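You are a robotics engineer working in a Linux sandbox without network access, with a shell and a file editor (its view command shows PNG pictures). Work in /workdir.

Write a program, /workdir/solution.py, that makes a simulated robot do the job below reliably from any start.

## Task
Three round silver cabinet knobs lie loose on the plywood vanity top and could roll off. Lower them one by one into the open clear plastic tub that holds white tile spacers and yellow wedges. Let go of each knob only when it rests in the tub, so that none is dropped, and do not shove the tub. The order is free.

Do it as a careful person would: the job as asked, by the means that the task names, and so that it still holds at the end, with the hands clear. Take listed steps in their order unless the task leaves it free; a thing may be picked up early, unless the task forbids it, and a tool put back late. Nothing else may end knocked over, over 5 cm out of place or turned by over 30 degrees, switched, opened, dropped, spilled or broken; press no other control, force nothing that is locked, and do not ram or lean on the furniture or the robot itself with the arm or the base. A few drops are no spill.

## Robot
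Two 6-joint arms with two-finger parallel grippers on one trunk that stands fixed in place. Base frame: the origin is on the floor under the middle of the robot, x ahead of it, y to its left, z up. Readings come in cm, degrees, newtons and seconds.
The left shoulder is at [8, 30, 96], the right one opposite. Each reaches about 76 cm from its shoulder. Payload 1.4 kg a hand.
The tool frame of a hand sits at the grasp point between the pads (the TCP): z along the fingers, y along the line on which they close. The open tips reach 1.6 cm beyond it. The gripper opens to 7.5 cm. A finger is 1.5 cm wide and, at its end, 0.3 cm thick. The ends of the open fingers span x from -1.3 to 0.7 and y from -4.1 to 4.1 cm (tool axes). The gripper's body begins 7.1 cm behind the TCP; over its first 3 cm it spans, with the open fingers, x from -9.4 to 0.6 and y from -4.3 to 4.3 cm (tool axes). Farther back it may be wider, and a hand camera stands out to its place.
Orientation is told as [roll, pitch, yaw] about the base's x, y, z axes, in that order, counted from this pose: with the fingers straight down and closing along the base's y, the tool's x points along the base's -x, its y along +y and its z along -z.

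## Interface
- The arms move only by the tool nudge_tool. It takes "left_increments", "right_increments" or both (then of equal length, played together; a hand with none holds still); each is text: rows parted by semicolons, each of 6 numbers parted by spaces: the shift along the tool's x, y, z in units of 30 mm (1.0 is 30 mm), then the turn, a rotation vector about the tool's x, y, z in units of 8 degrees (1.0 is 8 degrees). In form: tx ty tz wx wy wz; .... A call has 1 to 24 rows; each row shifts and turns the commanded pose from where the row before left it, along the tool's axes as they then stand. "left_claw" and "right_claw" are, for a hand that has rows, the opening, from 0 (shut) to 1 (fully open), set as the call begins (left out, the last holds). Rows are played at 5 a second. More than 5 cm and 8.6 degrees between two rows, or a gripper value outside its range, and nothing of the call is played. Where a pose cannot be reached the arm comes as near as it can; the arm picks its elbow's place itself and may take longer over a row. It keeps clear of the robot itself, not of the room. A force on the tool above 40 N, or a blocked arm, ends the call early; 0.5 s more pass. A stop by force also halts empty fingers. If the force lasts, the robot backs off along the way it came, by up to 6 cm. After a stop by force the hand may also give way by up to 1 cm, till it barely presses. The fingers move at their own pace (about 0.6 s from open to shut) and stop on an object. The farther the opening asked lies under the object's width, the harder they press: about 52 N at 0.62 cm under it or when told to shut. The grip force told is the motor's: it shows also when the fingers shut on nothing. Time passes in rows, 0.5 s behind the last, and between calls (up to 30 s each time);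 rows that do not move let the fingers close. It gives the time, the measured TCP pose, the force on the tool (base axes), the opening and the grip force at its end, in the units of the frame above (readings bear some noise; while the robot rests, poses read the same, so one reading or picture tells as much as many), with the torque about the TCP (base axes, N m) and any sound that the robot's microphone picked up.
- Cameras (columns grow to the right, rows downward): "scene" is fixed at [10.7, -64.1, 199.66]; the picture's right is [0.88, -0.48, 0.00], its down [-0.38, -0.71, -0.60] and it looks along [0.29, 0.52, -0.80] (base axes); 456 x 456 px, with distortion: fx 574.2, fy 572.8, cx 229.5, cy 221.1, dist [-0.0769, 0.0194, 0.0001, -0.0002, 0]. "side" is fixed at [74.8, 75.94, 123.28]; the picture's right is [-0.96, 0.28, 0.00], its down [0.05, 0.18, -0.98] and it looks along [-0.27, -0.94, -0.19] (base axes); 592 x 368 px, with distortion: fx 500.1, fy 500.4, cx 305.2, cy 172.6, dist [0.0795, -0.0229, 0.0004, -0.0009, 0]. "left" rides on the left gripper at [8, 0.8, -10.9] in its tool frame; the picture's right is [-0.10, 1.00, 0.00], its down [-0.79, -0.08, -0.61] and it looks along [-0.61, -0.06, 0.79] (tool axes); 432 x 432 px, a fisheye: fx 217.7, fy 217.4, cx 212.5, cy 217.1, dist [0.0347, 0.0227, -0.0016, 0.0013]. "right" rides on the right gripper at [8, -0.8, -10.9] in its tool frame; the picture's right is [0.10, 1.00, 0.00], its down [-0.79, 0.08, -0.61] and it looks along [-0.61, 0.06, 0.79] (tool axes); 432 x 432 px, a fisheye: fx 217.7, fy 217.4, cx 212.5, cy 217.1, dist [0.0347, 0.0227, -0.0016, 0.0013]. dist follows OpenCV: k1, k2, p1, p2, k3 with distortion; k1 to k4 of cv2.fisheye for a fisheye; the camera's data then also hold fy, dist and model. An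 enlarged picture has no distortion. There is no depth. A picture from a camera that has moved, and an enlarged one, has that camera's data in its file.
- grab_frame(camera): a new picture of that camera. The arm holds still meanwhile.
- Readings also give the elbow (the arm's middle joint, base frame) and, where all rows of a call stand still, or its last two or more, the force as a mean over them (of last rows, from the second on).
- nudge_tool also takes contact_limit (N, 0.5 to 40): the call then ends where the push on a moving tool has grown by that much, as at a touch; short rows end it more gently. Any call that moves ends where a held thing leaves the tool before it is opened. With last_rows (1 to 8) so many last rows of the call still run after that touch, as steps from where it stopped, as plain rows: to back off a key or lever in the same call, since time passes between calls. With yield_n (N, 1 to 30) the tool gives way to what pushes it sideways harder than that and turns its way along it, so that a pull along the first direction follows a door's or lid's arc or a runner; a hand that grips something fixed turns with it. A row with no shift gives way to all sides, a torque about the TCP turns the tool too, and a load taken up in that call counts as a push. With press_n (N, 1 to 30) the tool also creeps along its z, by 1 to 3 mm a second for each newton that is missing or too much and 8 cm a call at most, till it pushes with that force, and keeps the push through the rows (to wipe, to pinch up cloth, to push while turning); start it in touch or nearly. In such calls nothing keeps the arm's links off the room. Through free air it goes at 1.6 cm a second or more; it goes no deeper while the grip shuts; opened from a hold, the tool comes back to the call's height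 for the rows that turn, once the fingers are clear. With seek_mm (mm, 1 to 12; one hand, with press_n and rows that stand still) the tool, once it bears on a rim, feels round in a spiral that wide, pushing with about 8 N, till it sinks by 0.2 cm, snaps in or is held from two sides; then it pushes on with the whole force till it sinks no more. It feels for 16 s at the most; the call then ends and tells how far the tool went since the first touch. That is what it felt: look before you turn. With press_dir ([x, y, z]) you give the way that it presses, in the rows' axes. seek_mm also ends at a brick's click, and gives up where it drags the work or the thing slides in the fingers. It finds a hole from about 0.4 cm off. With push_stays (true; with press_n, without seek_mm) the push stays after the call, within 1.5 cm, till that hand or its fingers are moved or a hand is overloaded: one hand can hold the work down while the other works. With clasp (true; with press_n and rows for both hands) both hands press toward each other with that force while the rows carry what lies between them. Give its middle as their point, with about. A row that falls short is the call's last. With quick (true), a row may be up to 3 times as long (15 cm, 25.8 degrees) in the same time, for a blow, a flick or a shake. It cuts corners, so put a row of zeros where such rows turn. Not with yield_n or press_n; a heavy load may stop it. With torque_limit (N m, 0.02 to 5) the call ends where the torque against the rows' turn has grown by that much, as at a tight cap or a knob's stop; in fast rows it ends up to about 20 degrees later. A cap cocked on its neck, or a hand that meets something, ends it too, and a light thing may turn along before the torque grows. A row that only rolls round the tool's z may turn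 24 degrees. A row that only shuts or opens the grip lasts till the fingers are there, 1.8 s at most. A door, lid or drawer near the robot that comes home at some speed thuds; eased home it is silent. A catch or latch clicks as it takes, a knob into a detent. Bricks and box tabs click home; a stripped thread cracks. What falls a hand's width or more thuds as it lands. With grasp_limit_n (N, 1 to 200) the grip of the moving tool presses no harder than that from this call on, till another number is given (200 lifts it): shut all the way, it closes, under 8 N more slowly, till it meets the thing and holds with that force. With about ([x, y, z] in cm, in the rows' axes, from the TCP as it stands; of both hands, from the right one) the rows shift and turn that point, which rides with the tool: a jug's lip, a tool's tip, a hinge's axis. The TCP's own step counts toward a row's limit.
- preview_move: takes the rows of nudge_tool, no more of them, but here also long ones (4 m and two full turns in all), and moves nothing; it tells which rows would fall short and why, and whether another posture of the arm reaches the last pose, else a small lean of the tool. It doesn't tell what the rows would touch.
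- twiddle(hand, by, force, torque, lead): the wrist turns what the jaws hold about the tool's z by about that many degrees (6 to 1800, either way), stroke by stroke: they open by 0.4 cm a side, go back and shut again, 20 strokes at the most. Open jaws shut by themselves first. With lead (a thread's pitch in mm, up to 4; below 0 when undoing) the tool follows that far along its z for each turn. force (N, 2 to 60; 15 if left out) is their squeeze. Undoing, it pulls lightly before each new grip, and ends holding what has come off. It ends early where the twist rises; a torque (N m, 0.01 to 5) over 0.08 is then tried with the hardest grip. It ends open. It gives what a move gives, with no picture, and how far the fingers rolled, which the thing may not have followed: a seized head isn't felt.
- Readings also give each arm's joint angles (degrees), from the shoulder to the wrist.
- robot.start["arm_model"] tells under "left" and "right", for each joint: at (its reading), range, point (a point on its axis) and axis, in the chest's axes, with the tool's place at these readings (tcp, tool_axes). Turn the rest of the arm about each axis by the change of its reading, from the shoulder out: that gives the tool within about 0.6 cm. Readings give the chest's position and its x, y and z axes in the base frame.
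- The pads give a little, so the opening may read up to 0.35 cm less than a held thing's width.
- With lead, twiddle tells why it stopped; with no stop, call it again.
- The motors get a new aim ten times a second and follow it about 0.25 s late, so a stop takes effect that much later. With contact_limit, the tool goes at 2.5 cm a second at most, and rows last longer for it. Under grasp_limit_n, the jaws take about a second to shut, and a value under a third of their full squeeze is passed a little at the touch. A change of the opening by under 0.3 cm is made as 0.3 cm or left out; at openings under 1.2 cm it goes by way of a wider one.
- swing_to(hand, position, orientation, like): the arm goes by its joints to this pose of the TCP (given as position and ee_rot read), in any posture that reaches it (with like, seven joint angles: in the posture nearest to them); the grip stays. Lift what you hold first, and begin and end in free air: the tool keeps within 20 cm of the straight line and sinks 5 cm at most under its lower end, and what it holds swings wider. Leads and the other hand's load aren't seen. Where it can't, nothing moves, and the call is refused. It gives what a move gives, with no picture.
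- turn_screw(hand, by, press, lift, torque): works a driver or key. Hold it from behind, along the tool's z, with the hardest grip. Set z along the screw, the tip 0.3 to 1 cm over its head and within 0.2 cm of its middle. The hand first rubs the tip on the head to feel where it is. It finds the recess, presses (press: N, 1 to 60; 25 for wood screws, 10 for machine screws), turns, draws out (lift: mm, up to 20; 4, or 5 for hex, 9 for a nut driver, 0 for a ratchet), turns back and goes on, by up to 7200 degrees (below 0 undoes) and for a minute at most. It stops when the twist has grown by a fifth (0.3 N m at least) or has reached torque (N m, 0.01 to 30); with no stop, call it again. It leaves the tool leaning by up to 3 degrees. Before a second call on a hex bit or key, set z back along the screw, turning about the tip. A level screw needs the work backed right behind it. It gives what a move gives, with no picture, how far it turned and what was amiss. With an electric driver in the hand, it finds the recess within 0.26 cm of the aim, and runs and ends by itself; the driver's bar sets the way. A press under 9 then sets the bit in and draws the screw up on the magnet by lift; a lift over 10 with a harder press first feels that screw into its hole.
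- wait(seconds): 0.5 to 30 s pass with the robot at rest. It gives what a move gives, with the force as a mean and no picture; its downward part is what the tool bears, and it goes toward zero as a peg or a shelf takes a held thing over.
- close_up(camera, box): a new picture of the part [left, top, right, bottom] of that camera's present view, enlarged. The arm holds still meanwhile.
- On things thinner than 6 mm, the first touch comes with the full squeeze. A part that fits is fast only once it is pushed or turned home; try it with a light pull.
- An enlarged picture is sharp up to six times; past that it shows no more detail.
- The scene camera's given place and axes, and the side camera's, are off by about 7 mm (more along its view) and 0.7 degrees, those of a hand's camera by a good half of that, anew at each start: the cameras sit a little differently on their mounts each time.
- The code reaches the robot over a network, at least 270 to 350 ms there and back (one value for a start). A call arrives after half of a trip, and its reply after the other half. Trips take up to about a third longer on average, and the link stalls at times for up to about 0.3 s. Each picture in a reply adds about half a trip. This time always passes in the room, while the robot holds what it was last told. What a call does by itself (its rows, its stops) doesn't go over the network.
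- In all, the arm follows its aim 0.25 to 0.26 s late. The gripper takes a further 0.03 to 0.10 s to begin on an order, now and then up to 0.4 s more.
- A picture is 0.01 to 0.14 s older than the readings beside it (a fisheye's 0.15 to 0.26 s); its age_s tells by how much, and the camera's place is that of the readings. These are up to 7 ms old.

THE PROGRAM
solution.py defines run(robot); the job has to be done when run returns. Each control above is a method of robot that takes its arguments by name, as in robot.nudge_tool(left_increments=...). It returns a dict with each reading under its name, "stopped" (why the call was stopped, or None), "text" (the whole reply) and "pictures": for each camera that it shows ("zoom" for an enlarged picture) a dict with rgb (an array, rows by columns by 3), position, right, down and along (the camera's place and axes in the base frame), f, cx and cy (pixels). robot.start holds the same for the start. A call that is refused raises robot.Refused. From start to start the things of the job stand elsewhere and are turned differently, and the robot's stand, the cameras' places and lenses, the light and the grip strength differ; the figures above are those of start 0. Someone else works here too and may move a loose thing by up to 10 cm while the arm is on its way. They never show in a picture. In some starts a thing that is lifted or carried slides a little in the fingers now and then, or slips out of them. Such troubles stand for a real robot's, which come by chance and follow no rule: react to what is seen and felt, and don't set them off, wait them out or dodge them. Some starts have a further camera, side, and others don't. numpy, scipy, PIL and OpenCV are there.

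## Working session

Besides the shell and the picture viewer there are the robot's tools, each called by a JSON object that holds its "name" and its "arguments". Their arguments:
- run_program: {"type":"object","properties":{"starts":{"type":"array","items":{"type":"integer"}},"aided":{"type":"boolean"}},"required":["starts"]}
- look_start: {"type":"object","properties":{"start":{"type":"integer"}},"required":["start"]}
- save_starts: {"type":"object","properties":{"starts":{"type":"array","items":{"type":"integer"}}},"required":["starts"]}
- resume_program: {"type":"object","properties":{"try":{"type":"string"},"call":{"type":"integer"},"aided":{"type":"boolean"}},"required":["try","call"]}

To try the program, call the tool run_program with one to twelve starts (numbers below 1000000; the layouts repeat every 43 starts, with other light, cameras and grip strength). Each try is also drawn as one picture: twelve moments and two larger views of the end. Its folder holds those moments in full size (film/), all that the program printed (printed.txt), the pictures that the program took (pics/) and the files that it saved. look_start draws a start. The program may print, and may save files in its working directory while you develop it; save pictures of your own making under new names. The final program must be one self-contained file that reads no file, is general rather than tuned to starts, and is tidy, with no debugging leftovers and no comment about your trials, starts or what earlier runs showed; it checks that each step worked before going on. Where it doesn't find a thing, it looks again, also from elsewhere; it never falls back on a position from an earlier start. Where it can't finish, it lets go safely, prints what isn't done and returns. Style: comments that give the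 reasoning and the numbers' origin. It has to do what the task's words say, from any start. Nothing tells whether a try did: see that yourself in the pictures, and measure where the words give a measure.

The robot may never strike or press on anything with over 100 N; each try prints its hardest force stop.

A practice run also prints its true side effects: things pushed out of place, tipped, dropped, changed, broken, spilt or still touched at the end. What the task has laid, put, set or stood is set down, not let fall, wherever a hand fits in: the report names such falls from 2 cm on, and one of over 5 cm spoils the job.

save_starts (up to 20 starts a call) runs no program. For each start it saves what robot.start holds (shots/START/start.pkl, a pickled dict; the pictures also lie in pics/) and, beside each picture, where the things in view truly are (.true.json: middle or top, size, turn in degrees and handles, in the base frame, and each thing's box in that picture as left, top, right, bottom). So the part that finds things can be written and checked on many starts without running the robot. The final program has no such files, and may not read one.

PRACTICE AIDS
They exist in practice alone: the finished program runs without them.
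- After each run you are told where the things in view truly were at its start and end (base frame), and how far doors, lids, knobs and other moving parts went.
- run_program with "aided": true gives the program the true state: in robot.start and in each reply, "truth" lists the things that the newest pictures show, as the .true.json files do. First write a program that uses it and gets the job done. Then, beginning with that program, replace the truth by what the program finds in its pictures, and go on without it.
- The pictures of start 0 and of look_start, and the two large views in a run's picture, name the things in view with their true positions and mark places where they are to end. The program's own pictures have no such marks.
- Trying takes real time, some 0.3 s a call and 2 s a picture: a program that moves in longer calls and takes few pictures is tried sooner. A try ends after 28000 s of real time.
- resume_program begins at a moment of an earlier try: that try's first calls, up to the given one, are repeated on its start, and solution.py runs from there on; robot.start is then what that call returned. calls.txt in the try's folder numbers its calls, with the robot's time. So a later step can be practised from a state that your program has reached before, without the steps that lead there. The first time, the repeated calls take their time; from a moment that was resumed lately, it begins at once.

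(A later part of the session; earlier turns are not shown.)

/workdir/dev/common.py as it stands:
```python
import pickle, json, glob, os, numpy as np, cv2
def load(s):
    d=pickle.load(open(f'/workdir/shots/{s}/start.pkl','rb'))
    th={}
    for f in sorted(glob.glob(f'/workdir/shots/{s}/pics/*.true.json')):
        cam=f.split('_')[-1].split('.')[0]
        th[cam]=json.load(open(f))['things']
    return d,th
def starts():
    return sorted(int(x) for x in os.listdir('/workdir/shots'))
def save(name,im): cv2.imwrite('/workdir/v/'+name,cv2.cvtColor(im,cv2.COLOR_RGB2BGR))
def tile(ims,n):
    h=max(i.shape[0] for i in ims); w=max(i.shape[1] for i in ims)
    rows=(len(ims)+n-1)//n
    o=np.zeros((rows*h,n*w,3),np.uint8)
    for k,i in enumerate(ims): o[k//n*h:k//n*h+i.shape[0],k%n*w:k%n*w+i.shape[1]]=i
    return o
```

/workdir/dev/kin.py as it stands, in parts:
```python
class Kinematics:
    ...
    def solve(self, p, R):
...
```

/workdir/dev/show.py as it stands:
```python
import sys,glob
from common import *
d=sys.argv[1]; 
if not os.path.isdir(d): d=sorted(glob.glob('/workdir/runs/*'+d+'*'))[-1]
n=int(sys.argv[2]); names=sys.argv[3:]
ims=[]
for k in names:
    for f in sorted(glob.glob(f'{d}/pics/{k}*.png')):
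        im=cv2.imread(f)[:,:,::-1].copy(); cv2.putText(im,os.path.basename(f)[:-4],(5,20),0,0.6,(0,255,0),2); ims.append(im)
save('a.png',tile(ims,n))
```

{"name": "run_program", "arguments": {"starts": [0], "aided": true}}

```text
start 0: the program ran to its end; ended at 73 s after 67 calls; force stops 0; side effects: spacer tub was pushed out of place; picture: runs/004_start0/film.png
truly, at the start (base frame, cm): cabinet knob middle [54.1, 18.9, 90.8], turned 76.0 degrees; clear plastic tub middle [66.5, 4.9, 93.5], turned -94.0 degrees; cabinet knob middle [46.7, -11.1, 90.8], turned -66.0 degrees; cabinet knob middle [52.0, -1.1, 90.8], turned 30.0 degrees; construction screw middle [50.9, -19.5, 90.4], turned -88.0 degrees; construction screw middle [50.9, -19.5, 91.2], turned 92.0 degrees; construction screw middle [50.9, -19.5, 92.0], turned -88.0 degrees; construction screw middle [52.0, -20.1, 90.4], turned 92.0 degrees; construction screw middle [50.9, -19.5, 92.8], turned 91.0 degrees; construction screw middle [52.0, -20.1, 91.2], turned -88.0 degrees; construction screw middle [52.0, -20.1, 92.0], turned 92.0 degrees; construction screw middle [50.9, -19.5, 93.6], turned -88.0 degrees; construction screw middle [52.0, -20.1, 92.8], turned -88.0 degrees; construction screw middle [52.0, -20.1, 93.6], turned 91.0 degrees; construction screw middle [53.0, -19.4, 90.4], turned -89.0 degrees; construction screw middle [53.0, -19.4, 91.2], turned 92.0 degrees
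truly, at the end (base frame, cm): cabinet knob middle [60.8, 18.2, 90.9], turned 84.0 degrees; clear plastic tub middle [73.0, 10.1, 93.5], turned -101.0 degrees; cabinet knob middle [46.7, -11.1, 90.8], turned -66.0 degrees; cabinet knob middle [52.2, -1.6, 90.9], turned 34.0 degrees; tile spacer middle [67.7, 6.5, 91.2], turned -97.0 degrees; tile spacer middle [67.8, 6.5, 90.7], turned -125.0 degrees; tile spacer middle [67.9, 6.5, 90.2], turned -129.0 degrees; levelling wedge middle [68.1, 10.9, 92.2], turned -97.0 degrees; tile spacer middle [70.8, 5.9, 91.2], turned -99.0 degrees; tile spacer middle [68.2, 9.3, 91.2], turned -92.0 degrees; tile spacer middle [68.2, 9.2, 90.7], turned -82.0 degrees; tile spacer middle [70.8, 5.8, 90.7], turned -64.0 degrees; tile spacer middle [68.1, 9.2, 90.2], turned -113.0 degrees; tile spacer middle [70.8, 5.9, 90.2], turned -134.0 degrees; tile spacer middle [71.2, 8.7, 91.2], turned -99.0 degrees; levelling wedge middle [70.4, 9.7, 92.2], turned 81.0 degrees
.1 -0.9] w 3.0 0.1 None [] [25.4, 45.8, 0.0, 53.8, 24.9, 89.4, -0.1]
   TRUTH [('cabin', [60.8, 18.2, 90.9], 0), ('clear', [73.0, 10.1, 93.5], 0), ('cabin', [46.7, -11.1, 90.8], 0), ('cabin', [52.2, -1.6, 90.9], 0)]
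   TRUTH [('cabin', [60.8, 18.2, 90.9], 0), ('clear', [73.0, 10.1, 93.5], 0), ('cabin', [46.7, -11.1, 90.8], 0), ('cabin', [52.2, -1.6, 90.9], 0)]
[{'name': 'cabinet knob', 'centre': [60.8, 18.2, 90.9], 'size': [3.2, 3.2, 2.5], 'yaw': 84.0, 'tilt': 0, 'foot_top_z': [89.6, 92.1]}, {'name': 'clear plastic tub', 'centre': [73.0, 10.1, 93.5], 'size': [13.5, 15.0, 7.8], 'yaw': -101.0, 'tilt': 0, 'foot_top_z': [89.6, 97.4]}, {'name': 'cabinet knob', 'centre': [46.7, -11.1, 90.8], 'size': [3.2, 3.2, 2.5], 'yaw': -66.0, 'tilt': 0, 'foot_top_z': [89.6, 92.1]}, {'name': 'cabinet knob', 'centre': [52.2, -1.6, 90.9], 'size': [3.2, 3.2, 2.5], 'yaw': 34.0, 'tilt': 0, 'foot_top_z': [89.6, 92.1]}, {'name': 'tile spacer', 'centre': [67.7, 6.5, 91.2], 'size': [2.8, 2.8, 0.5], 'yaw': -97.0, 'tilt': 0, 'foot_top_z': [91.0, 91.5]}, {'name': 'tile spacer', 'centre': [67.8, 6.5, 90.7], 'size': [2.8, 2.8, 0.5], 'yaw': -125.0, 'tilt': 0, 'foot_top_z': [90.5, 91.0]}, {'name': 'tile spacer', 'centre': [67.9, 6.5, 90.2], 'size': [2.8, 2.8, 0.5], 'yaw': -129.0, 'tilt': 0, 'foot_top_z': [90.0, 90.5]}, {'name': 'levelling wedge', 'centre': [68.1, 10.9, 92.2], 'size': [9.0, 1.9, 1.4], 'yaw': -97.0, 'tilt': 0, 'foot_top_z': [91.5, 92.9]}, {'name': 'tile spacer', 'centre': [70.8, 5.9, 91.2], 'size': [2.8, 2.8, 0.5], 'yaw': -99.0, 'tilt': 0, 'foot_top_z': [91.0, 91.5]}, {'name': 'tile spacer', 'centre': [68.2, 9.3, 91.2], 'size': [2.8, 2.8, 0.5], 'yaw': -92.0, 'tilt': 0, 'foot_top_z': [91.0, 91.5]}, {'name': 'tile spacer', 'centre': [68.2, 9.2, 90.7], 'size': [2.8, 2.8, 0.5], 'yaw': -82.0, 'tilt': 0, 'foot_top_z': [90.5, 91.0]}, {'name': 'tile spacer', 'centre': [70.8, 5.8, 90.7], 'size': [2.8, 2.8, 0.5], 'yaw': -64.0, 'tilt': 0, 'foot_top_z': [90.5, 91.0]}, {'name': 'tile spacer', 'centre': [68.1, 9.2, 90.2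], 'size': [2.8, 2.8, 0.5], 'yaw': -113.0, 'tilt': 0, 'foot_top_z': [90.0, 90.5]}, {'name': 'tile spacer', 'centre': [70.8, 5.9, 90.2], 'size': [2.8, 2.8, 0.5], 'yaw': -134.0, 'tilt': 0, 'foot_top_z': [90.0, 90.5]}, {'name': 'tile spacer', 'centre': [71.2, 8.7, 91.2], 'size': [2.8, 2.8, 0.5], 'yaw': -99.0, 'tilt': 0, 'foot_top_z': [91.0, 91.5]}, {'name': 'tile spacer', 'centre': [71.1, 8.6, 90.7], 'size': [2.8, 2.8, 0.5], 'yaw': -83.0, 'tilt': 0, 'foot_top_z': [90.5, 91.0]}]
```

```bash
cd /workdir; d=$(ls -d runs/* | tail -1); echo $d; cut -c1-230 $d/printed.txt | grep -v '^right_\|^chest'; cd dev; python3 show.py ../$d 5 '0[0-9][0-9]_zoom'
```

```text
runs/004_start0
move left t 1.5 cmd [39.66 29.98 98.68] err [-0.04  0.19 -0.63] rerr [0.01 1.   0.1 ] F [-1.5 -1.2 -2.6] w 7.5 0.1 None [] [0.0, 25.3, 0.0, 73.6, 82.1, 90.4, -0.4]
move left t 3.8 cmd [ 45.  25. 102.] err [ 0.12  0.11 -0.23] rerr [0.16 0.58 0.06] F [1.5 0.2 1.2] w 7.5 0.1 None [] [7.0, 0.8, 0.0, 101.3, 38.5, 89.5, -0.7]
move left t 5.5 cmd [ 53.92  18.94 100.08] err [-0.26  0.31  0.26] rerr [-0.17 -0.06 -0.13] F [-8.7  2.8 -3.9] w 4.5 0.0 None [] [12.6, 21.2, 0.0, 80.4, 38.3, 89.6, -0.3]
move left t 7.1 cmd [53.92 18.94 94.58] err [-0.03  0.16  0.84] rerr [-0.26 -0.45 -0.23] F [ 1.  -0.2  1.9] w 4.5 0.0 None [] [12.7, 22.1, 0.0, 90.5, 26.8, 89.6, -0.3]
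corr left t 8.2 cmd [53.94 18.79 93.74] err [-0.06  0.18  0.74] rerr [-0.26 -0.45 -0.23] F [1.6 0.4 2.8] w 4.5 0.1 None [] [12.9, 22.5, 0.0, 92.1, 24.9, 89.6, -0.2]
   TRUTH [('cabin', [60.8, 18.2, 90.9], 0), ('clear', [66.5, 4.9, 93.5], 0), ('cabin', [46.7, -11.1, 90.8], 0), ('cabin', [52.0, -1.1, 90.8], 0)]
move left t 10.7 cmd [53.98 18.76 91.34] err [-0.03  0.07  0.73] rerr [-0.26 -0.45 -0.23] F [-0.1  1.   1.8] w 4.5 0.0 None [] [13.0, 24.0, 0.0, 95.7, 19.8, 89.7, -0.1]
corr left t 11.8 cmd [53.94 18.87 91.36] err [ 0.01 -0.01  0.71] rerr [-0.26 -0.45 -0.23] F [0.3 1.4 1.7] w 4.5 0.0 None [] [13.0, 24.0, 0.0, 95.7, 19.8, 89.7, -0.1]
   TRUTH [('cabin', [60.8, 18.2, 90.9], 0), ('clear', [66.5, 4.9, 93.5], 0), ('cabin', [46.7, -11.1, 90.8], 0), ('cabin', [52.0, -1.1, 90.8], 0)]
   TRUTH [('cabin', [60.8, 18.2, 90.9], 0), ('clear', [66.5, 4.9, 93.5], 0), ('cabin', [46.7, -11.1, 90.8], 0), ('cabin', [52.0, -1.1, 90.8], 0)]
move left t 16.6 cmd [53.94 18.87 91.36] err [0.02 0.01 0.55] rerr [-0.16 -0.37 -0.06] F [-0.4  0.3  0.5] w 0.0 27.0 None [] [13.0, 24.1, 0.0, 95.9, 19.6, 89.9, 0.0]
   TRUTH [('cabin', [60.8, 18.2, 90.9], 0), ('clear', [66.5, 4.9, 93.5], 0), ('cabin', [46.7, -11.1, 90.8], 0), ('cabin', [52.0, -1.1, 90.8], 0)]
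   TRUTH [('cabin', [60.8, 18.2, 90.9], 0), ('clear', [66.5, 4.9, 93.5], 0), ('cabin', [46.7, -11.1, 90.8], 0), ('cabin', [52.0, -1.1, 90.8], 0)]
move left t 19.7 cmd [ 53.94  18.87 102.36] err [ 0.06 -0.09 -0.54] rerr [ 0.02  0.41 -0.16] F [-6.1  2.4 -3.7] w 0.0 27.2 None [] [13.1, 23.1, 0.0, 74.2, 43.1, 89.9, 0.0]
   TRUTH [('cabin', [60.8, 18.2, 90.9], 0), ('clear', [66.5, 4.9, 93.5], 0), ('cabin', [46.7, -11.1, 90.8], 0), ('cabin', [52.0, -1.1, 90.8], 0)]
move left t 22.8 cmd [ 66.3   7.8 102. ] err [-0.26  0.23  0.41] rerr [-0.2   0.08  0.36] F [-14.2   6.3  -4.8] w 0.0 26.8 None [] [20.0, 47.8, 0.0, 43.4, 31.8, 89.4, -0.2]
   TRUTH [('cabin', [60.8, 18.2, 90.9], 0), ('clear', [66.5, 4.9, 93.5], 0), ('cabin', [46.7, -11.1, 90.8], 0), ('cabin', [52.0, -1.1, 90.8], 0)]
   TRUTH [('cabin', [60.8, 18.2, 90.9], 0), ('clear', [66.5, 4.9, 93.5], 0), ('cabin', [46.7, -11.1, 90.8], 0), ('cabin', [52.0, -1.1, 90.8], 0)]
move left t 26.2 cmd [66.3  7.8 97.5] err [ 0.05  0.07 -0.32] rerr [-0.06  0.45  0.27] F [ 8.8 -3.8  1. ] w 0.0 27.2 None [] [20.0, 47.3, 0.0, 56.0, 20.0, 89.3, -0.2]
move left t 27.3 cmd [66.3  7.8 97.1] err [ 0.15  0.08 -0.11] rerr [-0.13  0.26  0.36] F [ 4.4 -2.1  1.3] w 0.0 27.0 None [] [19.9, 47.4, 0.0, 56.5, 19.3, 89.3, -0.2]
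move left t 28.4 cmd [66.3  7.8 96.7] err [ 0.12  0.1  -0.04] rerr [-0.13  0.26  0.36] F [ 1.7 -0.3  1.1] w 0.0 27.0 None [] [19.9, 47.4, 0.0, 57.2, 18.6, 89.3, -0.2]
move left t 29.5 cmd [66.3  7.8 96.3] err [0.17 0.08 0.01] rerr [-0.2   0.08  0.26] F [-3.3  0.9 -1.4] w 0.0 27.2 None [] [19.9, 47.4, 0.0, 58.2, 17.5, 89.3, -0.2]
move left t 30.6 cmd [66.3  7.8 95.9] err [ 0.04  0.12 -0.25] rerr [-0.06  0.45  0.27] F [1.2 0.6 0.6] w 0.0 27.2 None [] [19.9, 47.3, 0.0, 59.5, 16.5, 89.2, -0.3]
move left t 31.7 cmd [66.3  7.8 95.5] err [0.09 0.09 0.11] rerr [-0.2   0.08  0.26] F [ 3.5 -0.7  1.6] w 0.0 27.5 None [] [19.9, 47.3, 0.0, 59.9, 15.8, 89.2, -0.3]
move left t 32.7 cmd [66.3  7.8 95.1] err [-0.05  0.09 -0.27] rerr [-0.06  0.45  0.27] F [-3.6  1.5 -0.2] w 0.0 26.9 None [] [20.0, 47.3, 0.0, 61.4, 14.7, 89.2, -0.3]
move left t 33.7 cmd [66.3  7.8 94.7] err [-0.04  0.08 -0.1 ] rerr [-0.17  0.17  0.26] F [ 7.5 -2.4  1.9] w 0.0 27.2 None [] [20.0, 47.2, 0.0, 62.2, 13.7, 89.2, -0.3]
move left t 34.8 cmd [66.3  7.8 94.3] err [ 0.01  0.17 -0.02] rerr [-0.2   0.08  0.26] F [ 3.9 -1.2  2.7] w 0.0 27.2 None [] [19.9, 47.3, 0.0, 63.0, 12.7, 89.2, -0.3]
move left t 35.9 cmd [66.3  7.8 93.9] err [0.07 0.01 0.34] rerr [-0.34 -0.3   0.16] F [ 2.3 -1.6  1.9] w 0.0 26.8 None [] [20.0, 47.2, 0.0, 63.4, 11.9, 89.2, -0.3]
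   TRUTH [('cabin', [60.8, 18.2, 90.9], 0), ('clear', [66.5, 4.9, 93.5], 0), ('cabin', [46.7, -11.1, 90.8], 0), ('cabin', [52.0, -1.1, 90.8], 0)]
move left t 37.9 cmd [66.3  7.8 94.4] err [ 0.07  0.02 -0.14] rerr [-0.34 -0.3   0.16] F [-1.1  0.6 -0.3] w 0.0 27.0 None [] [20.0, 47.2, 0.0, 63.4, 12.0, 89.2, -0.3]
move left t 39.6 cmd [66.3  7.8 94.4] err [-0.05  0.02 -0.18] rerr [-0.29  0.    0.08] F [-2.9  1.1 -1.3] w 3.0 0.1 None [] [20.0, 47.2, 0.0, 63.2, 12.4, 89.1, -0.3]
   TRUTH [('cabin', [60.8, 18.2, 90.9], 0), ('clear', [66.2, 6.1, 93.5], 0), ('cabin', [46.7, -11.1, 90.8], 0), ('cabin', [52.0, -1.1, 90.8], 0)]
move left t 42.0 cmd [ 64.3   8.5 102.4] err [ 0.11  0.07 -1.43] rerr [0.13 1.13 0.18] F [ 1.7 -0.7 -1.8] w 3.0 0.1 None [] [19.9, 42.1, 0.0, 56.1, 25.9, 89.0, -0.3]
move left t 44.5 cmd [ 52.   0. 102.] err [ 0.01  0.24 -0.6 ] rerr [ 0.22  0.33 -0.1 ] F [-5.1  3.7 -4.4] w 3.0 0.1 None [] [32.7, 38.3, 0.0, 51.7, 50.4, 89.1, -1.1]
move left t 46.0 cmd [ 51.84  -0.99 100.08] err [-0.26  0.32 -0.79] rerr [ 0.33  0.62 -0.36] F [ 5.1 -3.   2.4] w 4.5 0.1 None [] [33.9, 37.8, 0.0, 57.3, 45.6, 89.6, -0.4]
move left t 47.7 cmd [51.84 -0.99 94.58] err [ 0.01  0.09 -0.16] rerr [ 0.05  0.21 -0.36] F [ 4.3 -1.1  1.4] w 4.5 0.1 None [] [33.9, 37.6, 0.0, 69.0, 33.7, 89.7, -0.3]
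corr left t 48.8 cmd [51.84 -1.09 94.74] err [-0.04  0.22 -0.37] rerr [ 0.1   0.29 -0.36] F [ 4.8 -2.3  1.6] w 4.5 0.1 None [] [33.9, 37.5, 0.0, 69.1, 33.7, 89.7, -0.3]
   TRUTH [('cabin', [60.8, 18.2, 90.9], 0), ('clear', [66.2, 6.1, 93.5], 0), ('cabin', [46.7, -11.1, 90.8], 0), ('cabin', [52.0, -1.1, 90.8], 0)]
move left t 51.3 cmd [51.88 -1.21 92.45] err [ 0.12 -0.02  0.84] rerr [-0.57 -0.7  -0.36] F [-1.   1.   1.6] w 4.5 0.1 None [] [34.1, 37.6, 0.0, 72.0, 29.6, 89.8, -0.2]
corr left t 52.4 cmd [51.72 -0.98 91.25] err [0.01 0.02 0.47] rerr [-0.4  -0.45 -0.36] F [ 4.9 -3.6  2.1] w 4.5 0.0 None [] [34.1, 37.5, 0.0, 75.6, 26.3, 89.8, -0.2]
   TRUTH [('cabin', [60.8, 18.2, 90.9], 0), ('clear', [66.2, 6.1, 93.5], 0), ('cabin', [46.7, -11.1, 90.8], 0), ('cabin', [52.0, -1.1, 90.8], 0)]
   TRUTH [('cabin', [60.8, 18.2, 90.9], 0), ('clear', [66.2, 6.1, 93.5], 0), ('cabin', [46.7, -11.1, 90.8], 0), ('cabin', [52.0, -1.1, 90.8], 0)]
move left t 55.8 cmd [51.72 -0.98 91.25] err [ 0.52 -0.22  1.01] rerr [-1.13 -1.53 -0.07] F [ 4.5 -2.8  2.8] w 2.19 34.4 None [] [34.0, 37.5, 0.0, 75.1, 25.5, 89.9, 0.0]
   TRUTH [('cabin', [60.8, 18.2, 90.9], 0), ('clear', [66.2, 6.1, 93.5], 0), ('cabin', [46.7, -11.1, 90.8], 0), ('cabin', [52.3, -1.6, 90.8], 0)]
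   TRUTH [('cabin', [60.8, 18.2, 90.9], 0), ('clear', [66.2, 6.1, 93.5], 0), ('cabin', [46.7, -11.1, 90.8], 0), ('cabin', [52.3, -1.6, 90.9], 0)]
move left t 58.7 cmd [ 51.72  -0.98 102.25] err [-0.24  0.22 -6.75] rerr [ 0.55  0.95 -0.16] F [ 0.  -1.1 -0.5] w 0.0 34.1 stopped in row 4 (left hand): the held thing left the tool; the commanded pose is now the measured one [] [
   TRUTH [('cabin', [60.8, 18.2, 90.9], 0), ('clear', [66.2, 6.1, 93.5], 0), ('cabin', [46.7, -11.1, 90.8], 0), ('cabin', [52.2, -1.6, 90.9], 0)]
move left t 61.7 cmd [ 65.5   2.  102. ] err [-0.51 -0.12 -6.49] rerr [ 0.28  0.98 -0.75] F [ 5.5 -2.6  1.7] w 0.0 33.7 None [] [25.4, 51.5, 0.0, 52.0, 20.5, 89.7, 0.0]
   TRUTH [('cabin', [60.8, 18.2, 90.9], 0), ('clear', [72.1, 8.9, 93.5], 0), ('cabin', [46.7, -11.1, 90.8], 0), ('cabin', [52.2, -1.6, 90.9], 0)]
move left t 64.5 cmd [65.5  2.  98.5] err [-0.38 -0.22 -5.79] rerr [-0.15  0.07 -0.75] F [ 3.7 -1.2  2.8] w 0.0 34.3 None [] [25.4, 51.6, 0.0, 58.7, 12.6, 89.6, 0.0]
move left t 65.7 cmd [65.5  2.  93.5] err [-0.52 -0.25 -1.15] rerr [-0.03  0.46 -0.83] F [ 0.5  0.7 -0.1] w 0.0 34.6 stopped in row 2 (left hand): the force on the tool changed by as much as was asked; the commanded pose now lies 
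   TRUTH [('cabin', [60.8, 18.2, 90.9], 0), ('clear', [72.4, 9.2, 93.5], 0), ('cabin', [46.7, -11.1, 90.8], 0), ('cabin', [52.2, -1.6, 90.9], 0)]
clock: 67.6
left_position: [64.98, 1.76, 92.35]
left_ee_rot: [-0.4, -56.6, -25.5]
left_force: [0.1, -0.4, 0.0]
left_mean force: [-0.15, -0.08, 0.1]
left_moment: [-0.02, 0.01, -0.01]
left_gripper_width: 0.0
left_gripper_force: 34.5
left_joint angles: [25.5, 51.7, 0.0, 59.1, 12.6, 89.5, 0.0]
left_elbow: [26.49, 20.19, 112.39]
move left t 69.3 cmd [64.98  1.75 92.35] err [-0.02  0.    0.01] rerr [-0.03  0.57 -0.92] F [-4.4  2.  -1.6] w 3.0 0.2 None [] [25.5, 51.8, 0.0, 58.9, 12.9, 89.4, 0.0]
   TRUTH [('cabin', [60.8, 18.2, 90.9], 0), ('clear', [73.0, 10.0, 93.5], 0), ('cabin', [46.7, -11.1, 90.8], 0), ('cabin', [52.2, -1.6, 90.9], 0)]
move left t 71.7 cmd [ 62.98   2.45 100.35] err [ 0.2   0.13 -1.36] rerr [ 0.39  1.48 -0.92] F [ 5.9 -3.1 -0.9] w 3.0 0.1 None [] [25.4, 45.8, 0.0, 53.8, 24.9, 89.4, -0.1]
   TRUTH [('cabin', [60.8, 18.2, 90.9], 0), ('clear', [73.0, 10.1, 93.5], 0), ('cabin', [46.7, -11.1, 90.8], 0), ('cabin', [52.2, -1.6, 90.9], 0)]
   TRUTH [('cabin', [60.8, 18.2, 90.9], 0), ('clear', [73.0, 10.1, 93.5], 0), ('cabin', [46.7, -11.1, 90.8], 0), ('cabin', [52.2, -1.6, 90.9], 0)]
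[{'name': 'cabinet knob', 'centre': [60.8, 18.2, 90.9], 'size': [3.2, 3.2, 2.5], 'yaw': 84.0, 'tilt': 0, 'foot_top_z': [89.6, 92.1]}, {'name': 'clear plastic tub', 'centre': [73.0, 10.1, 93.5], 'size': [13.5, 15.0, 7.8], 'yaw': -1
```

View /workdir/v/a.png

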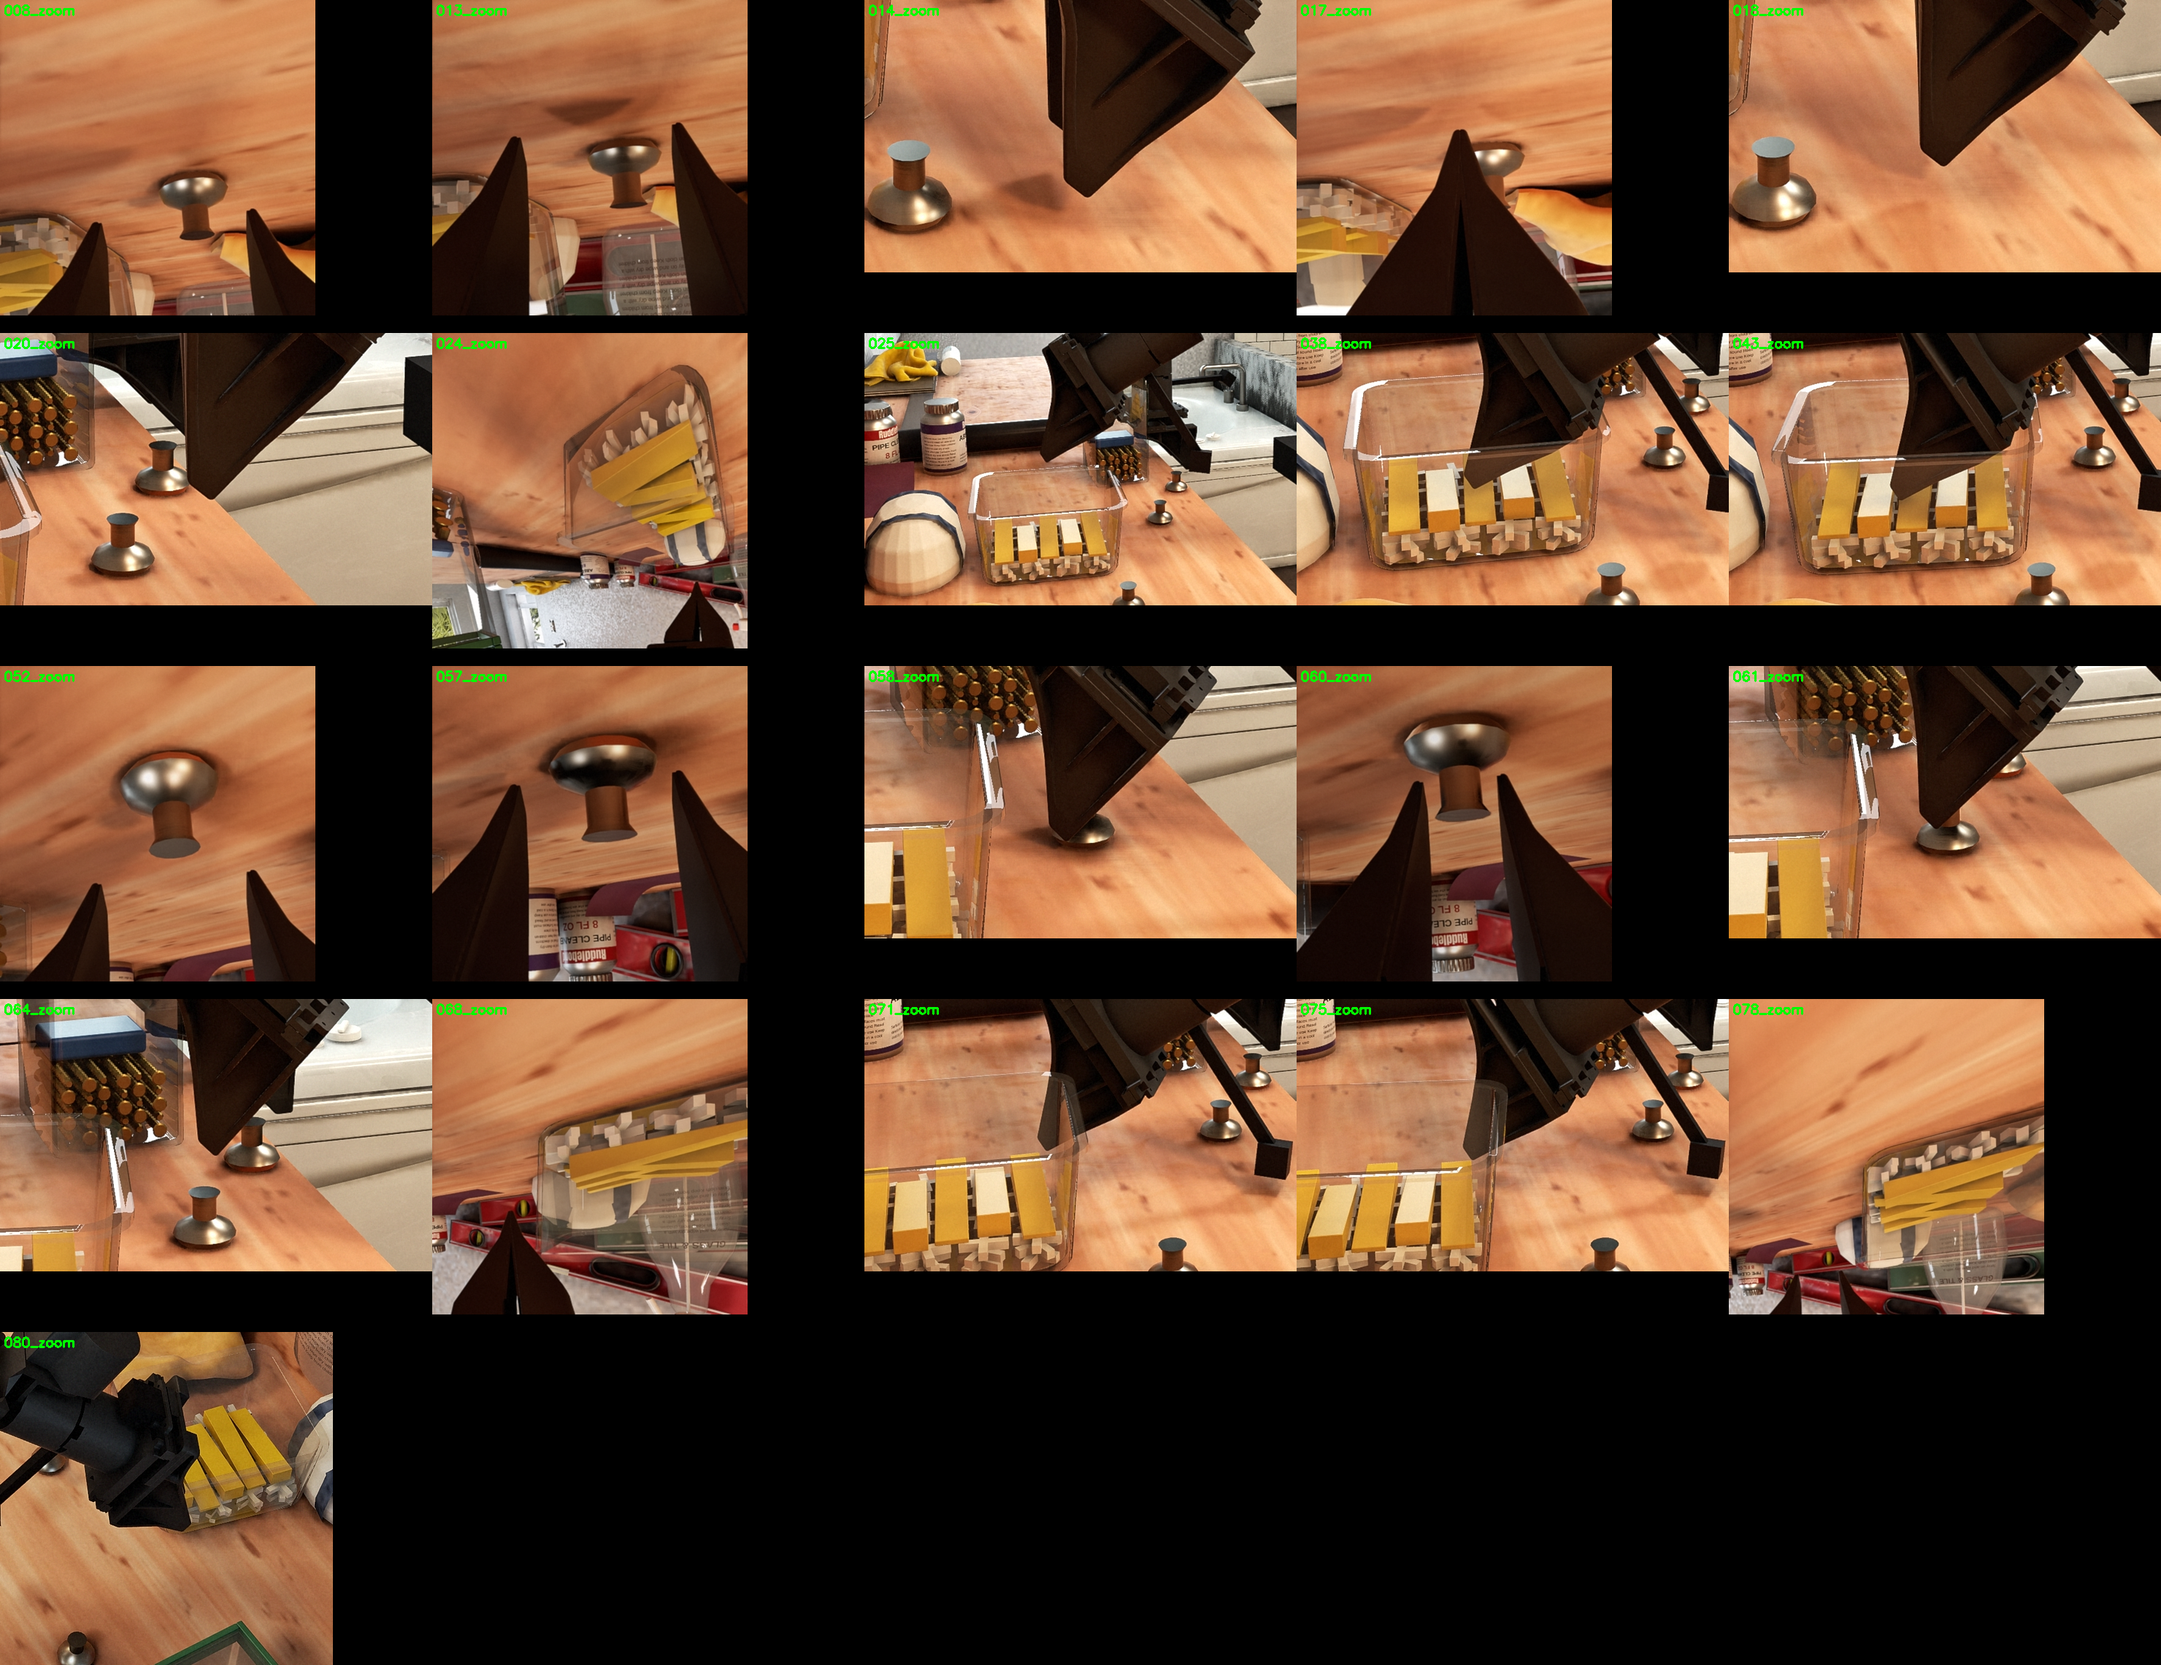

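```bash
cd /workdir/dev; python3 -c "
from common import *
def g(r,n,b,s):
    im=cv2.imread(f'../runs/{r}/pics/{n}.png')[:,:,::-1]; return cv2.resize(im[b[1]:b[3],b[0]:b[2]],None,fx=s,fy=s,interpolation=cv2.INTER_CUBIC)
ims=[g('002_start0','012_zoom',(180,40,480,340),2),g('003_start0','038_zoom',(130,80,330,280),3),g('004_start0','060_zoom',(120,40,320,240),3),g('004_start0','061_zoom',(220,130,370,280),4),g('004_start0','058_zoom',(220,130,370,280),4),g('003_start0','026_zoom',(140,160,320,340),600/180)]
save('a.png',tile(ims,3))
"
```

```text
(no output)
```

View /workdir/v/a.png

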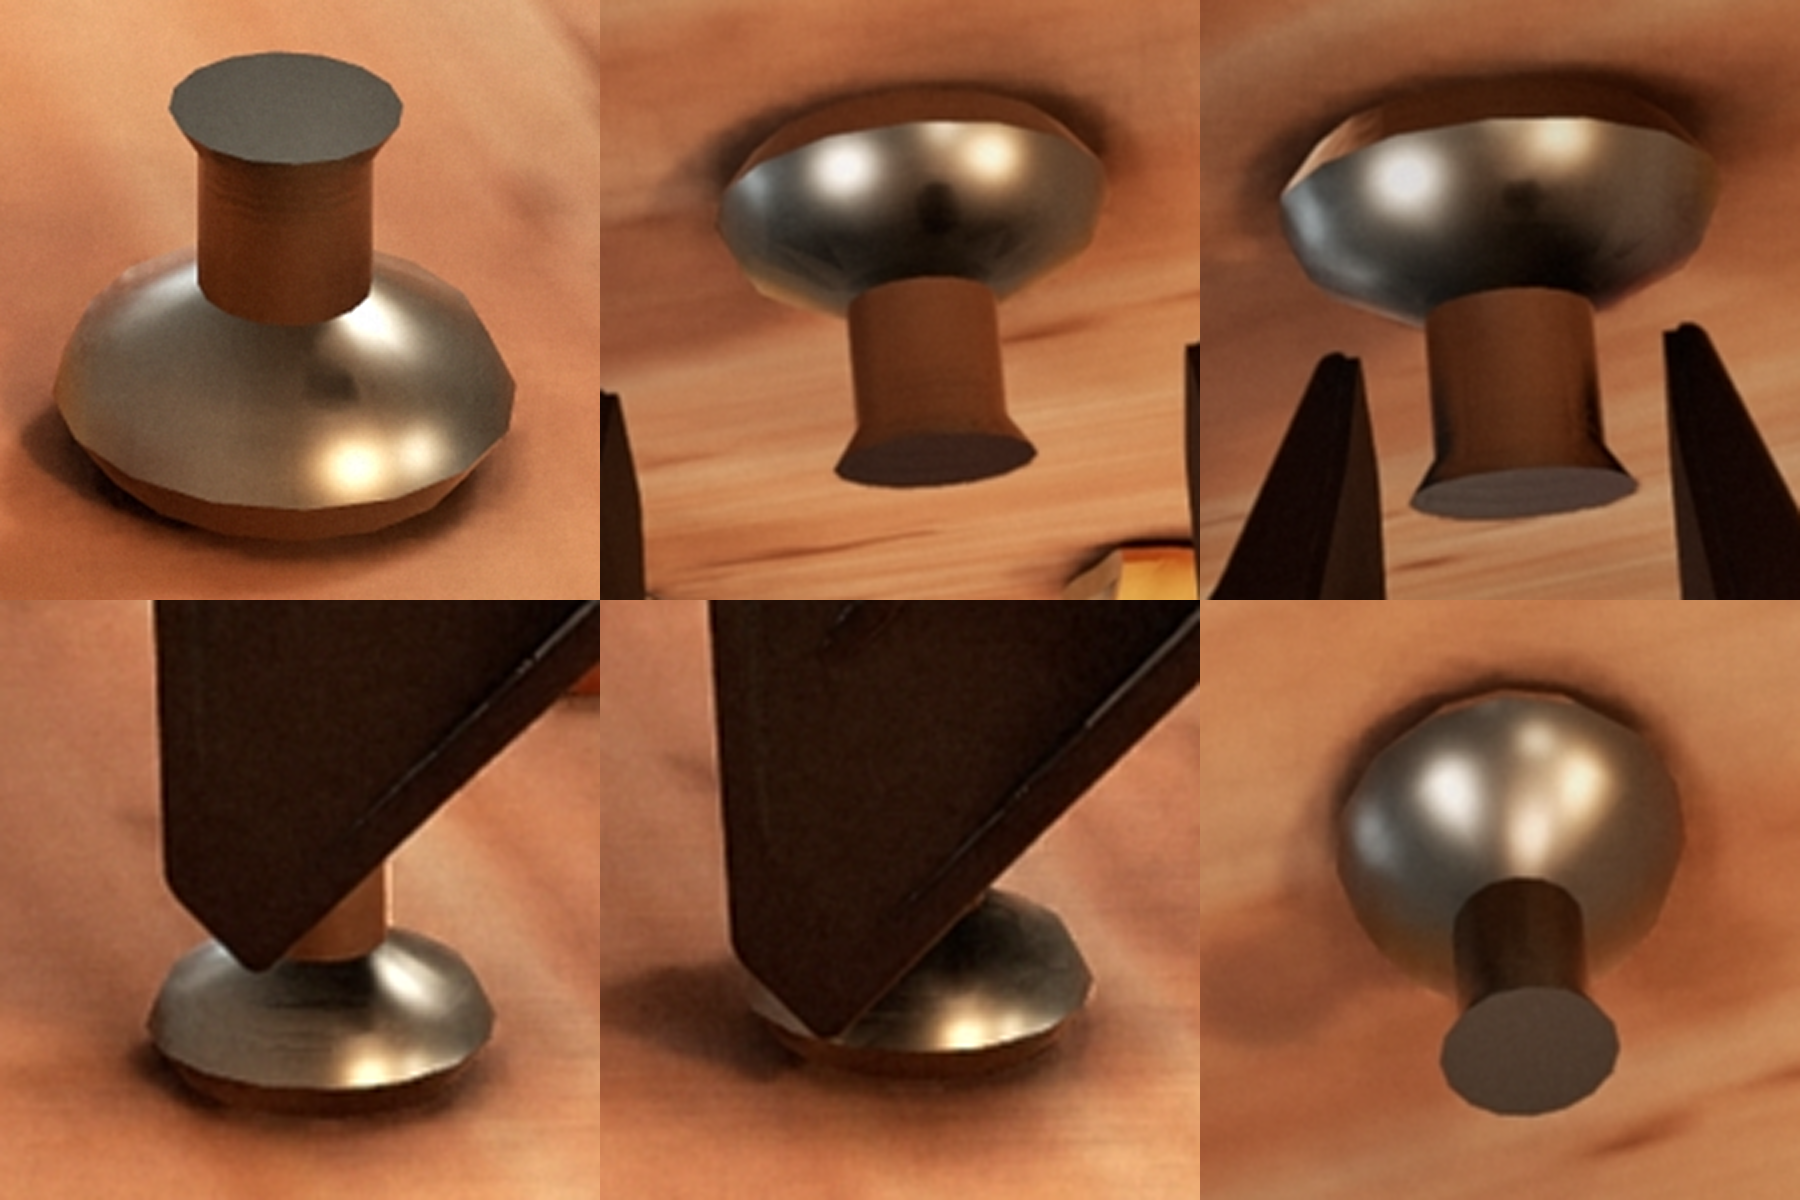

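```bash
cd /workdir/dev; cat > vis0.py <<'E'
UP=np.array([0,0,1.])
def unit(v): return v/np.linalg.norm(v,axis=-1,keepdims=True)
class View:
    def __init__(self, picture):
        self.rgb = np.asarray(picture["rgb"])
        self.eye = np.array(picture["position"], float)
        self.axes = Rot.from_matrix(np.array([picture[k] for k in ("right", "down", "along")], float).T).as_matrix()
        self.focal = np.array([picture["f"], picture.get("fy", picture["f"])], float)
        self.centre = np.array([picture["cx"], picture["cy"]], float)
        self.fisheye = picture.get("model") == "fisheye"
        dist = picture.get("dist")
        self.dist = np.zeros(4) if dist is None else np.array(dist[:4] if self.fisheye else [dist[0], dist[1], dist[4], 0], float)
        self.size = np.array(self.rgb.shape[1::-1])
        self._grad=None
    def _stretch(self, t):
        s = t * t
        k = self.dist
        return 1 + s * (k[0] + s * (k[1] + s * (k[2] + s * k[3])))
    def project(self, points):
        c = (np.asarray(points, float) - self.eye) @ self.axes
        r = np.hypot(c[..., 0], c[..., 1]) + 1e-9
        t = np.arctan2(r, c[..., 2]) if self.fisheye else r / np.maximum(c[..., 2], 1e-3)
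        return self.centre + self.focal * c[..., :2] * (t * self._stretch(np.minimum(t, 1.5)) / r)[..., None]
    def rays(self, pixels):
        d = (np.asarray(pixels, float) - self.centre) / self.focal
        r = np.linalg.norm(d, axis=-1) + 1e-9
        t = r
        for _ in range(8):
            t = r / self._stretch(t)
        a = t if self.fisheye else np.arctan(t)
        return np.concatenate([d * (np.sin(a) / r)[..., None], np.cos(a)[..., None]], -1) @ self.axes.T
    def on_level(self, pixels, z):
        d = self.rays(pixels)
        return self.eye + d * ((z - self.eye[2]) / np.minimum(d[..., 2], -0.02))[..., None]
    def px_per_cm(self, point):
        side=unit(np.cross(point-self.eye,UP))
        return float(np.linalg.norm(self.project(point+0.5*side)-self.project(point-0.5*side)))
    def gradients(self,sigma):
        lab=cv2.cvtColor(self.rgb.astype(np.float32)/255,cv2.COLOR_RGB2Lab)*np.float32([1,1.5,1.5])
        lab=cv2.GaussianBlur(lab,(0,0),sigma)
        return cv2.Sobel(lab,-1,1,0,scale=sigma/8),cv2.Sobel(lab,-1,0,1,scale=sigma/8)
def sample(img,uv):
    uv=np.asarray(uv,np.float32); m=uv.reshape(-1,uv.shape[-2],2)
    o=cv2.remap(img,m,None,cv2.INTER_LINEAR)
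    return o.reshape(uv.shape[:-1]+img.shape[2:])
PROFILE=np.array([(1.35,0),(1.58,0.4),(1.38,0.8),(0.595,1.2),(0.595,2.2),(0.79,2.5)])
def knob_edges(elev,profile=None):
    """Local frame: z axis, x toward the camera."""
    pr=PROFILE if profile is None else profile
    pr=np.vstack([pr,[0,pr[-1,1]]])
    v=np.array([math.cos(elev),0,math.sin(elev)])
    seg=np.diff(pr,axis=0); nr,nz=seg[:,1],-seg[:,0]
    pts=[];tan=[]
    for i,(r,h) in enumerate(pr[:-1]):
        phi=np.linspace(-np.pi,np.pi,int(r*20)+8,endpoint=False)+0.05
        vis=lambda k: nr[k]*np.cos(phi)*v[0]+nz[k]*v[2]>0
        above=vis(i); below=vis(i-1) if i else np.zeros(len(phi),bool)
        keep={0:above&(np.cos(phi)>0.5),1:above,2:above&~below,3:above,4:above&False,5:above}[i]
        phi=phi[keep]
        pts.append(np.c_[r*np.cos(phi),r*np.sin(phi),0*phi+h]); tan.append(np.c_[-np.sin(phi),np.cos(phi),0*phi])
    for k in (1,2,3,4):
        c=-nz[k]*v[2]/(nr[k]*v[0])
        if abs(c)<0.95:
            n=max(1,int(np.linalg.norm(seg[k])/0.18))
            for s in (1,-1):
                e=np.array([c,s*math.sqrt(1-c*c),0]); rh=pr[k]+np.outer((np.arange(n)+.5)/n,seg[k])
                pts.append(np.outer(rh[:,0],e)+np.outer(rh[:,1],UP)); tan.append(np.tile(unit(seg[k,0]*e+seg[k,1]*UP),(n,1)))
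    pts=np.vstack(pts); tan=np.vstack(tan)
    hidden=np.zeros(len(pts),bool)
    for h in np.linspace(1.2,2.5,14):
        t=(h-pts[:,2])/max(v[2],0.05)
        hidden|=(t>0.05)&(np.hypot(pts[:,0]+t*v[0],pts[:,1])<np.interp(h,pr[3:6,1],pr[3:6,0])-0.01)
    return pts[~hidden],tan[~hidden]
def knob_outline(view,foot,axis,profile=None):
    v=unit(view.eye-foot-axis*1.0); s=float(v@axis); x=unit(v-s*axis); F=np.array([x,np.cross(axis,x),axis])
    p,t=knob_edges(math.asin(s),profile)
    return foot+p@F,t@F
def normals(view,P,T):
    uv=view.project(P); d=unit(view.project(P+0.02*T)-uv); return uv,np.c_[-d[:,1],d[:,0]]
def edge_strength(g,uv,n):
    d=sample(g[0],uv)*n[...,0:1]+sample(g[1],uv)*n[...,1:2]
    return np.linalg.norm(d,axis=-1)
def fit_knob(view,foot,axis,profile=None,free_axis=True,reaches=(0.3,0.2,0.12,0.08,0.08)):
    s=view.px_per_cm(foot); g=view.gradients(max(0.8,s*0.025))
    foot=np.array(foot,float); axis0=axis=np.array(axis,float)
    for reach in reaches:
        P,T=knob_outline(view,foot,axis,profile); uv,n=normals(view,P,T)
        R=max(reach*s,1.5); off=np.linspace(-R,R,25)
        e=edge_strength(g,uv[:,None]+off[None,:,None]*n[:,None],n[:,None])
        k=(e*np.exp(-0.5*(off/R)**2*2)).argmax(1); 
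        near=np.abs(off[None]-off[k][:,None])<=max(1.0,R/12*1.01)
        wgt=near*e**4+1e-9
        d=(wgt*off).sum(1)/wgt.sum(1); st=e[np.arange(len(k)),k]; w0=st/(st+2)
        a=unit(np.cross(axis,view.eye-foot)); b=np.cross(axis,a); mid=foot+axis
        moves=[np.eye(3)[i]+0*P for i in range(3)]+[np.cross(a,P-mid),np.cross(b,P-mid)]
        J=np.array([((view.project(P+1e-3*m)-uv)*n).sum(1)/1e-3 for m in moves]).T
        x=np.zeros(5); prior=np.diag([1e-3]*3+[30 if free_axis else 1e9]*2)
        for it in range(5):
            r=d-J@x; w=w0/(1+(r/max(0.5,R*(0.5 if it<2 else 0.25)))**2)
            x=np.linalg.solve(J.T@(J*w[:,None])+prior,J.T@(w*d))
        axis=Rot.from_rotvec(x[3]*a+x[4]*b).apply(axis); foot=mid+x[:3]-axis
    r=d-J@x
    return foot,axis,float(np.mean(w0*(np.abs(r)<max(0.8,0.035*s)))),r,w
def draw_knob(view,foot,axis,scale=3,half=2.3,profile=None):
    s=view.px_per_cm(foot); c=view.project(foot+axis*1.1); h=half*s; k=300/h
    M=np.array([[k,0,300-k*c[0]],[0,k,300-k*c[1]]]); im=cv2.warpAffine(view.rgb,M,(600,600),flags=cv2.INTER_CUBIC)
    P,T=knob_outline(view,foot,axis,profile)
    for u in (view.project(P)-c)*k+300: cv2.circle(im,(int(round(u[0])),int(round(u[1]))),2,(0,255,0),-1)
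    return im
def search_knob(view,foot,axis,reach_px,ranges):
    s=view.px_per_cm(foot); g=view.gradients(max(1,s*0.06)); best=(-1,)
    step=max(1,s*0.07); o=np.arange(-reach_px,reach_px+.1,step); O=np.stack(np.meshgrid(o,o),-1).reshape(-1,2)
    for k in ranges:
        f=view.eye+(foot+axis-view.eye)*k-axis
        uv,n=normals(view,*knob_outline(view,f,axis)); t=np.c_[n[:,1],-n[:,0]]
        U=uv[None]+O[:,None]; gx,gy=sample(g[0],U),sample(g[1],U)
        en=np.linalg.norm(gx*n[:,0:1]+gy*n[:,1:2],axis=-1); et=np.linalg.norm(gx*t[:,0:1]+gy*t[:,1:2],axis=-1)
        sc=(np.maximum(en-et,0)/(en+2)).mean(1); i=sc.argmax()
        if sc[i]>best[0]: best=(sc[i],view.eye+view.rays(view.project(f+axis)+O[i])*np.linalg.norm(f+axis-view.eye)-axis)
    return best
E
cat > m2.py <<'E'
exec(open('base0.py').read()); exec(open('vis0.py').read())
from common import *
def pic(r,n):
    d=json.load(open(f'../runs/{r}/pics/{n}.json')); d['rgb']=cv2.imread(f'../runs/{r}/pics/{n}.png')[:,:,::-1].copy(); return View(d)
A=[54.1,18.9,89.6];B=[52,-1.1,89.6]
items=[('002_start0','012_zoom',A),('002_start0','015_zoom',A),('003_start0','026_zoom',A),('003_start0','032_zoom',A),('003_start0','038_zoom',A),('004_start0','052_zoom',B),('004_start0','057_zoom',B),('004_start0','060_zoom',[52.3,-1.6,89.6]),('004_start0','008_zoom',[60.8,18.2,89.6])]
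ims=[];fits=[]
for r,n,K in items:
    v=pic(r,n); K=np.array(K); s=v.px_per_cm(K)
    sc,f=search_knob(v,K,UP,1.8*s,[0.88,0.94,1,1.06,1.12])
    f,a,q,res,w=fit_knob(v,f,UP); print(n,round(s),sc,f-K,np.degrees(a[:2]),q,np.linalg.norm(f-v.eye)/np.linalg.norm(K-v.eye))
    ims.append(draw_knob(v,f,a)); fits.append((v,f,a))
save('a.png',tile(ims,3))
E
python3 m2.py
```

```text
012_zoom 73 0.6535140473967821 [-0.29 -0.06  0.15] [0.6  0.41] 0.8006206931356274 1.0009510971348634
015_zoom 24 0.5965377027454581 [ 0.63 -1.68 -0.34] [-0.14  0.24] 0.6796061876411987 0.9964936734930513
026_zoom 34 0.5911348926701403 [ 0.53  0.2  -0.41] [0.6  0.79] 0.6695454841661214 1.0313776013487885
032_zoom 33 0.5780720875394904 [ 0.55  0.26 -0.41] [0.8  0.76] 0.6646712457023701 1.037006713538855
038_zoom 42 0.602373993220202 [ 0.46  0.33 -0.37] [1.38 0.78] 0.6872048944606618 1.031643440880989
052_zoom 44 0.6307355897099024 [ 0.53  0.08 -0.25] [0.54 0.83] 0.7734440768685341 1.0285140219857623
057_zoom 48 0.6270452199744223 [ 0.56  0.11 -0.27] [0.62 0.78] 0.7841418274829087 1.031457306020516
060_zoom 48 0.6321553161184665 [ 0.46  0.16 -0.23] [0.97 0.16] 0.7249601126625124 1.0229571575706509
008_zoom 31 0.6295019408786241 [ 0.38 -0.02 -0.45] [1.33 0.47] 0.6794590546167288 1.0237939681294919
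```

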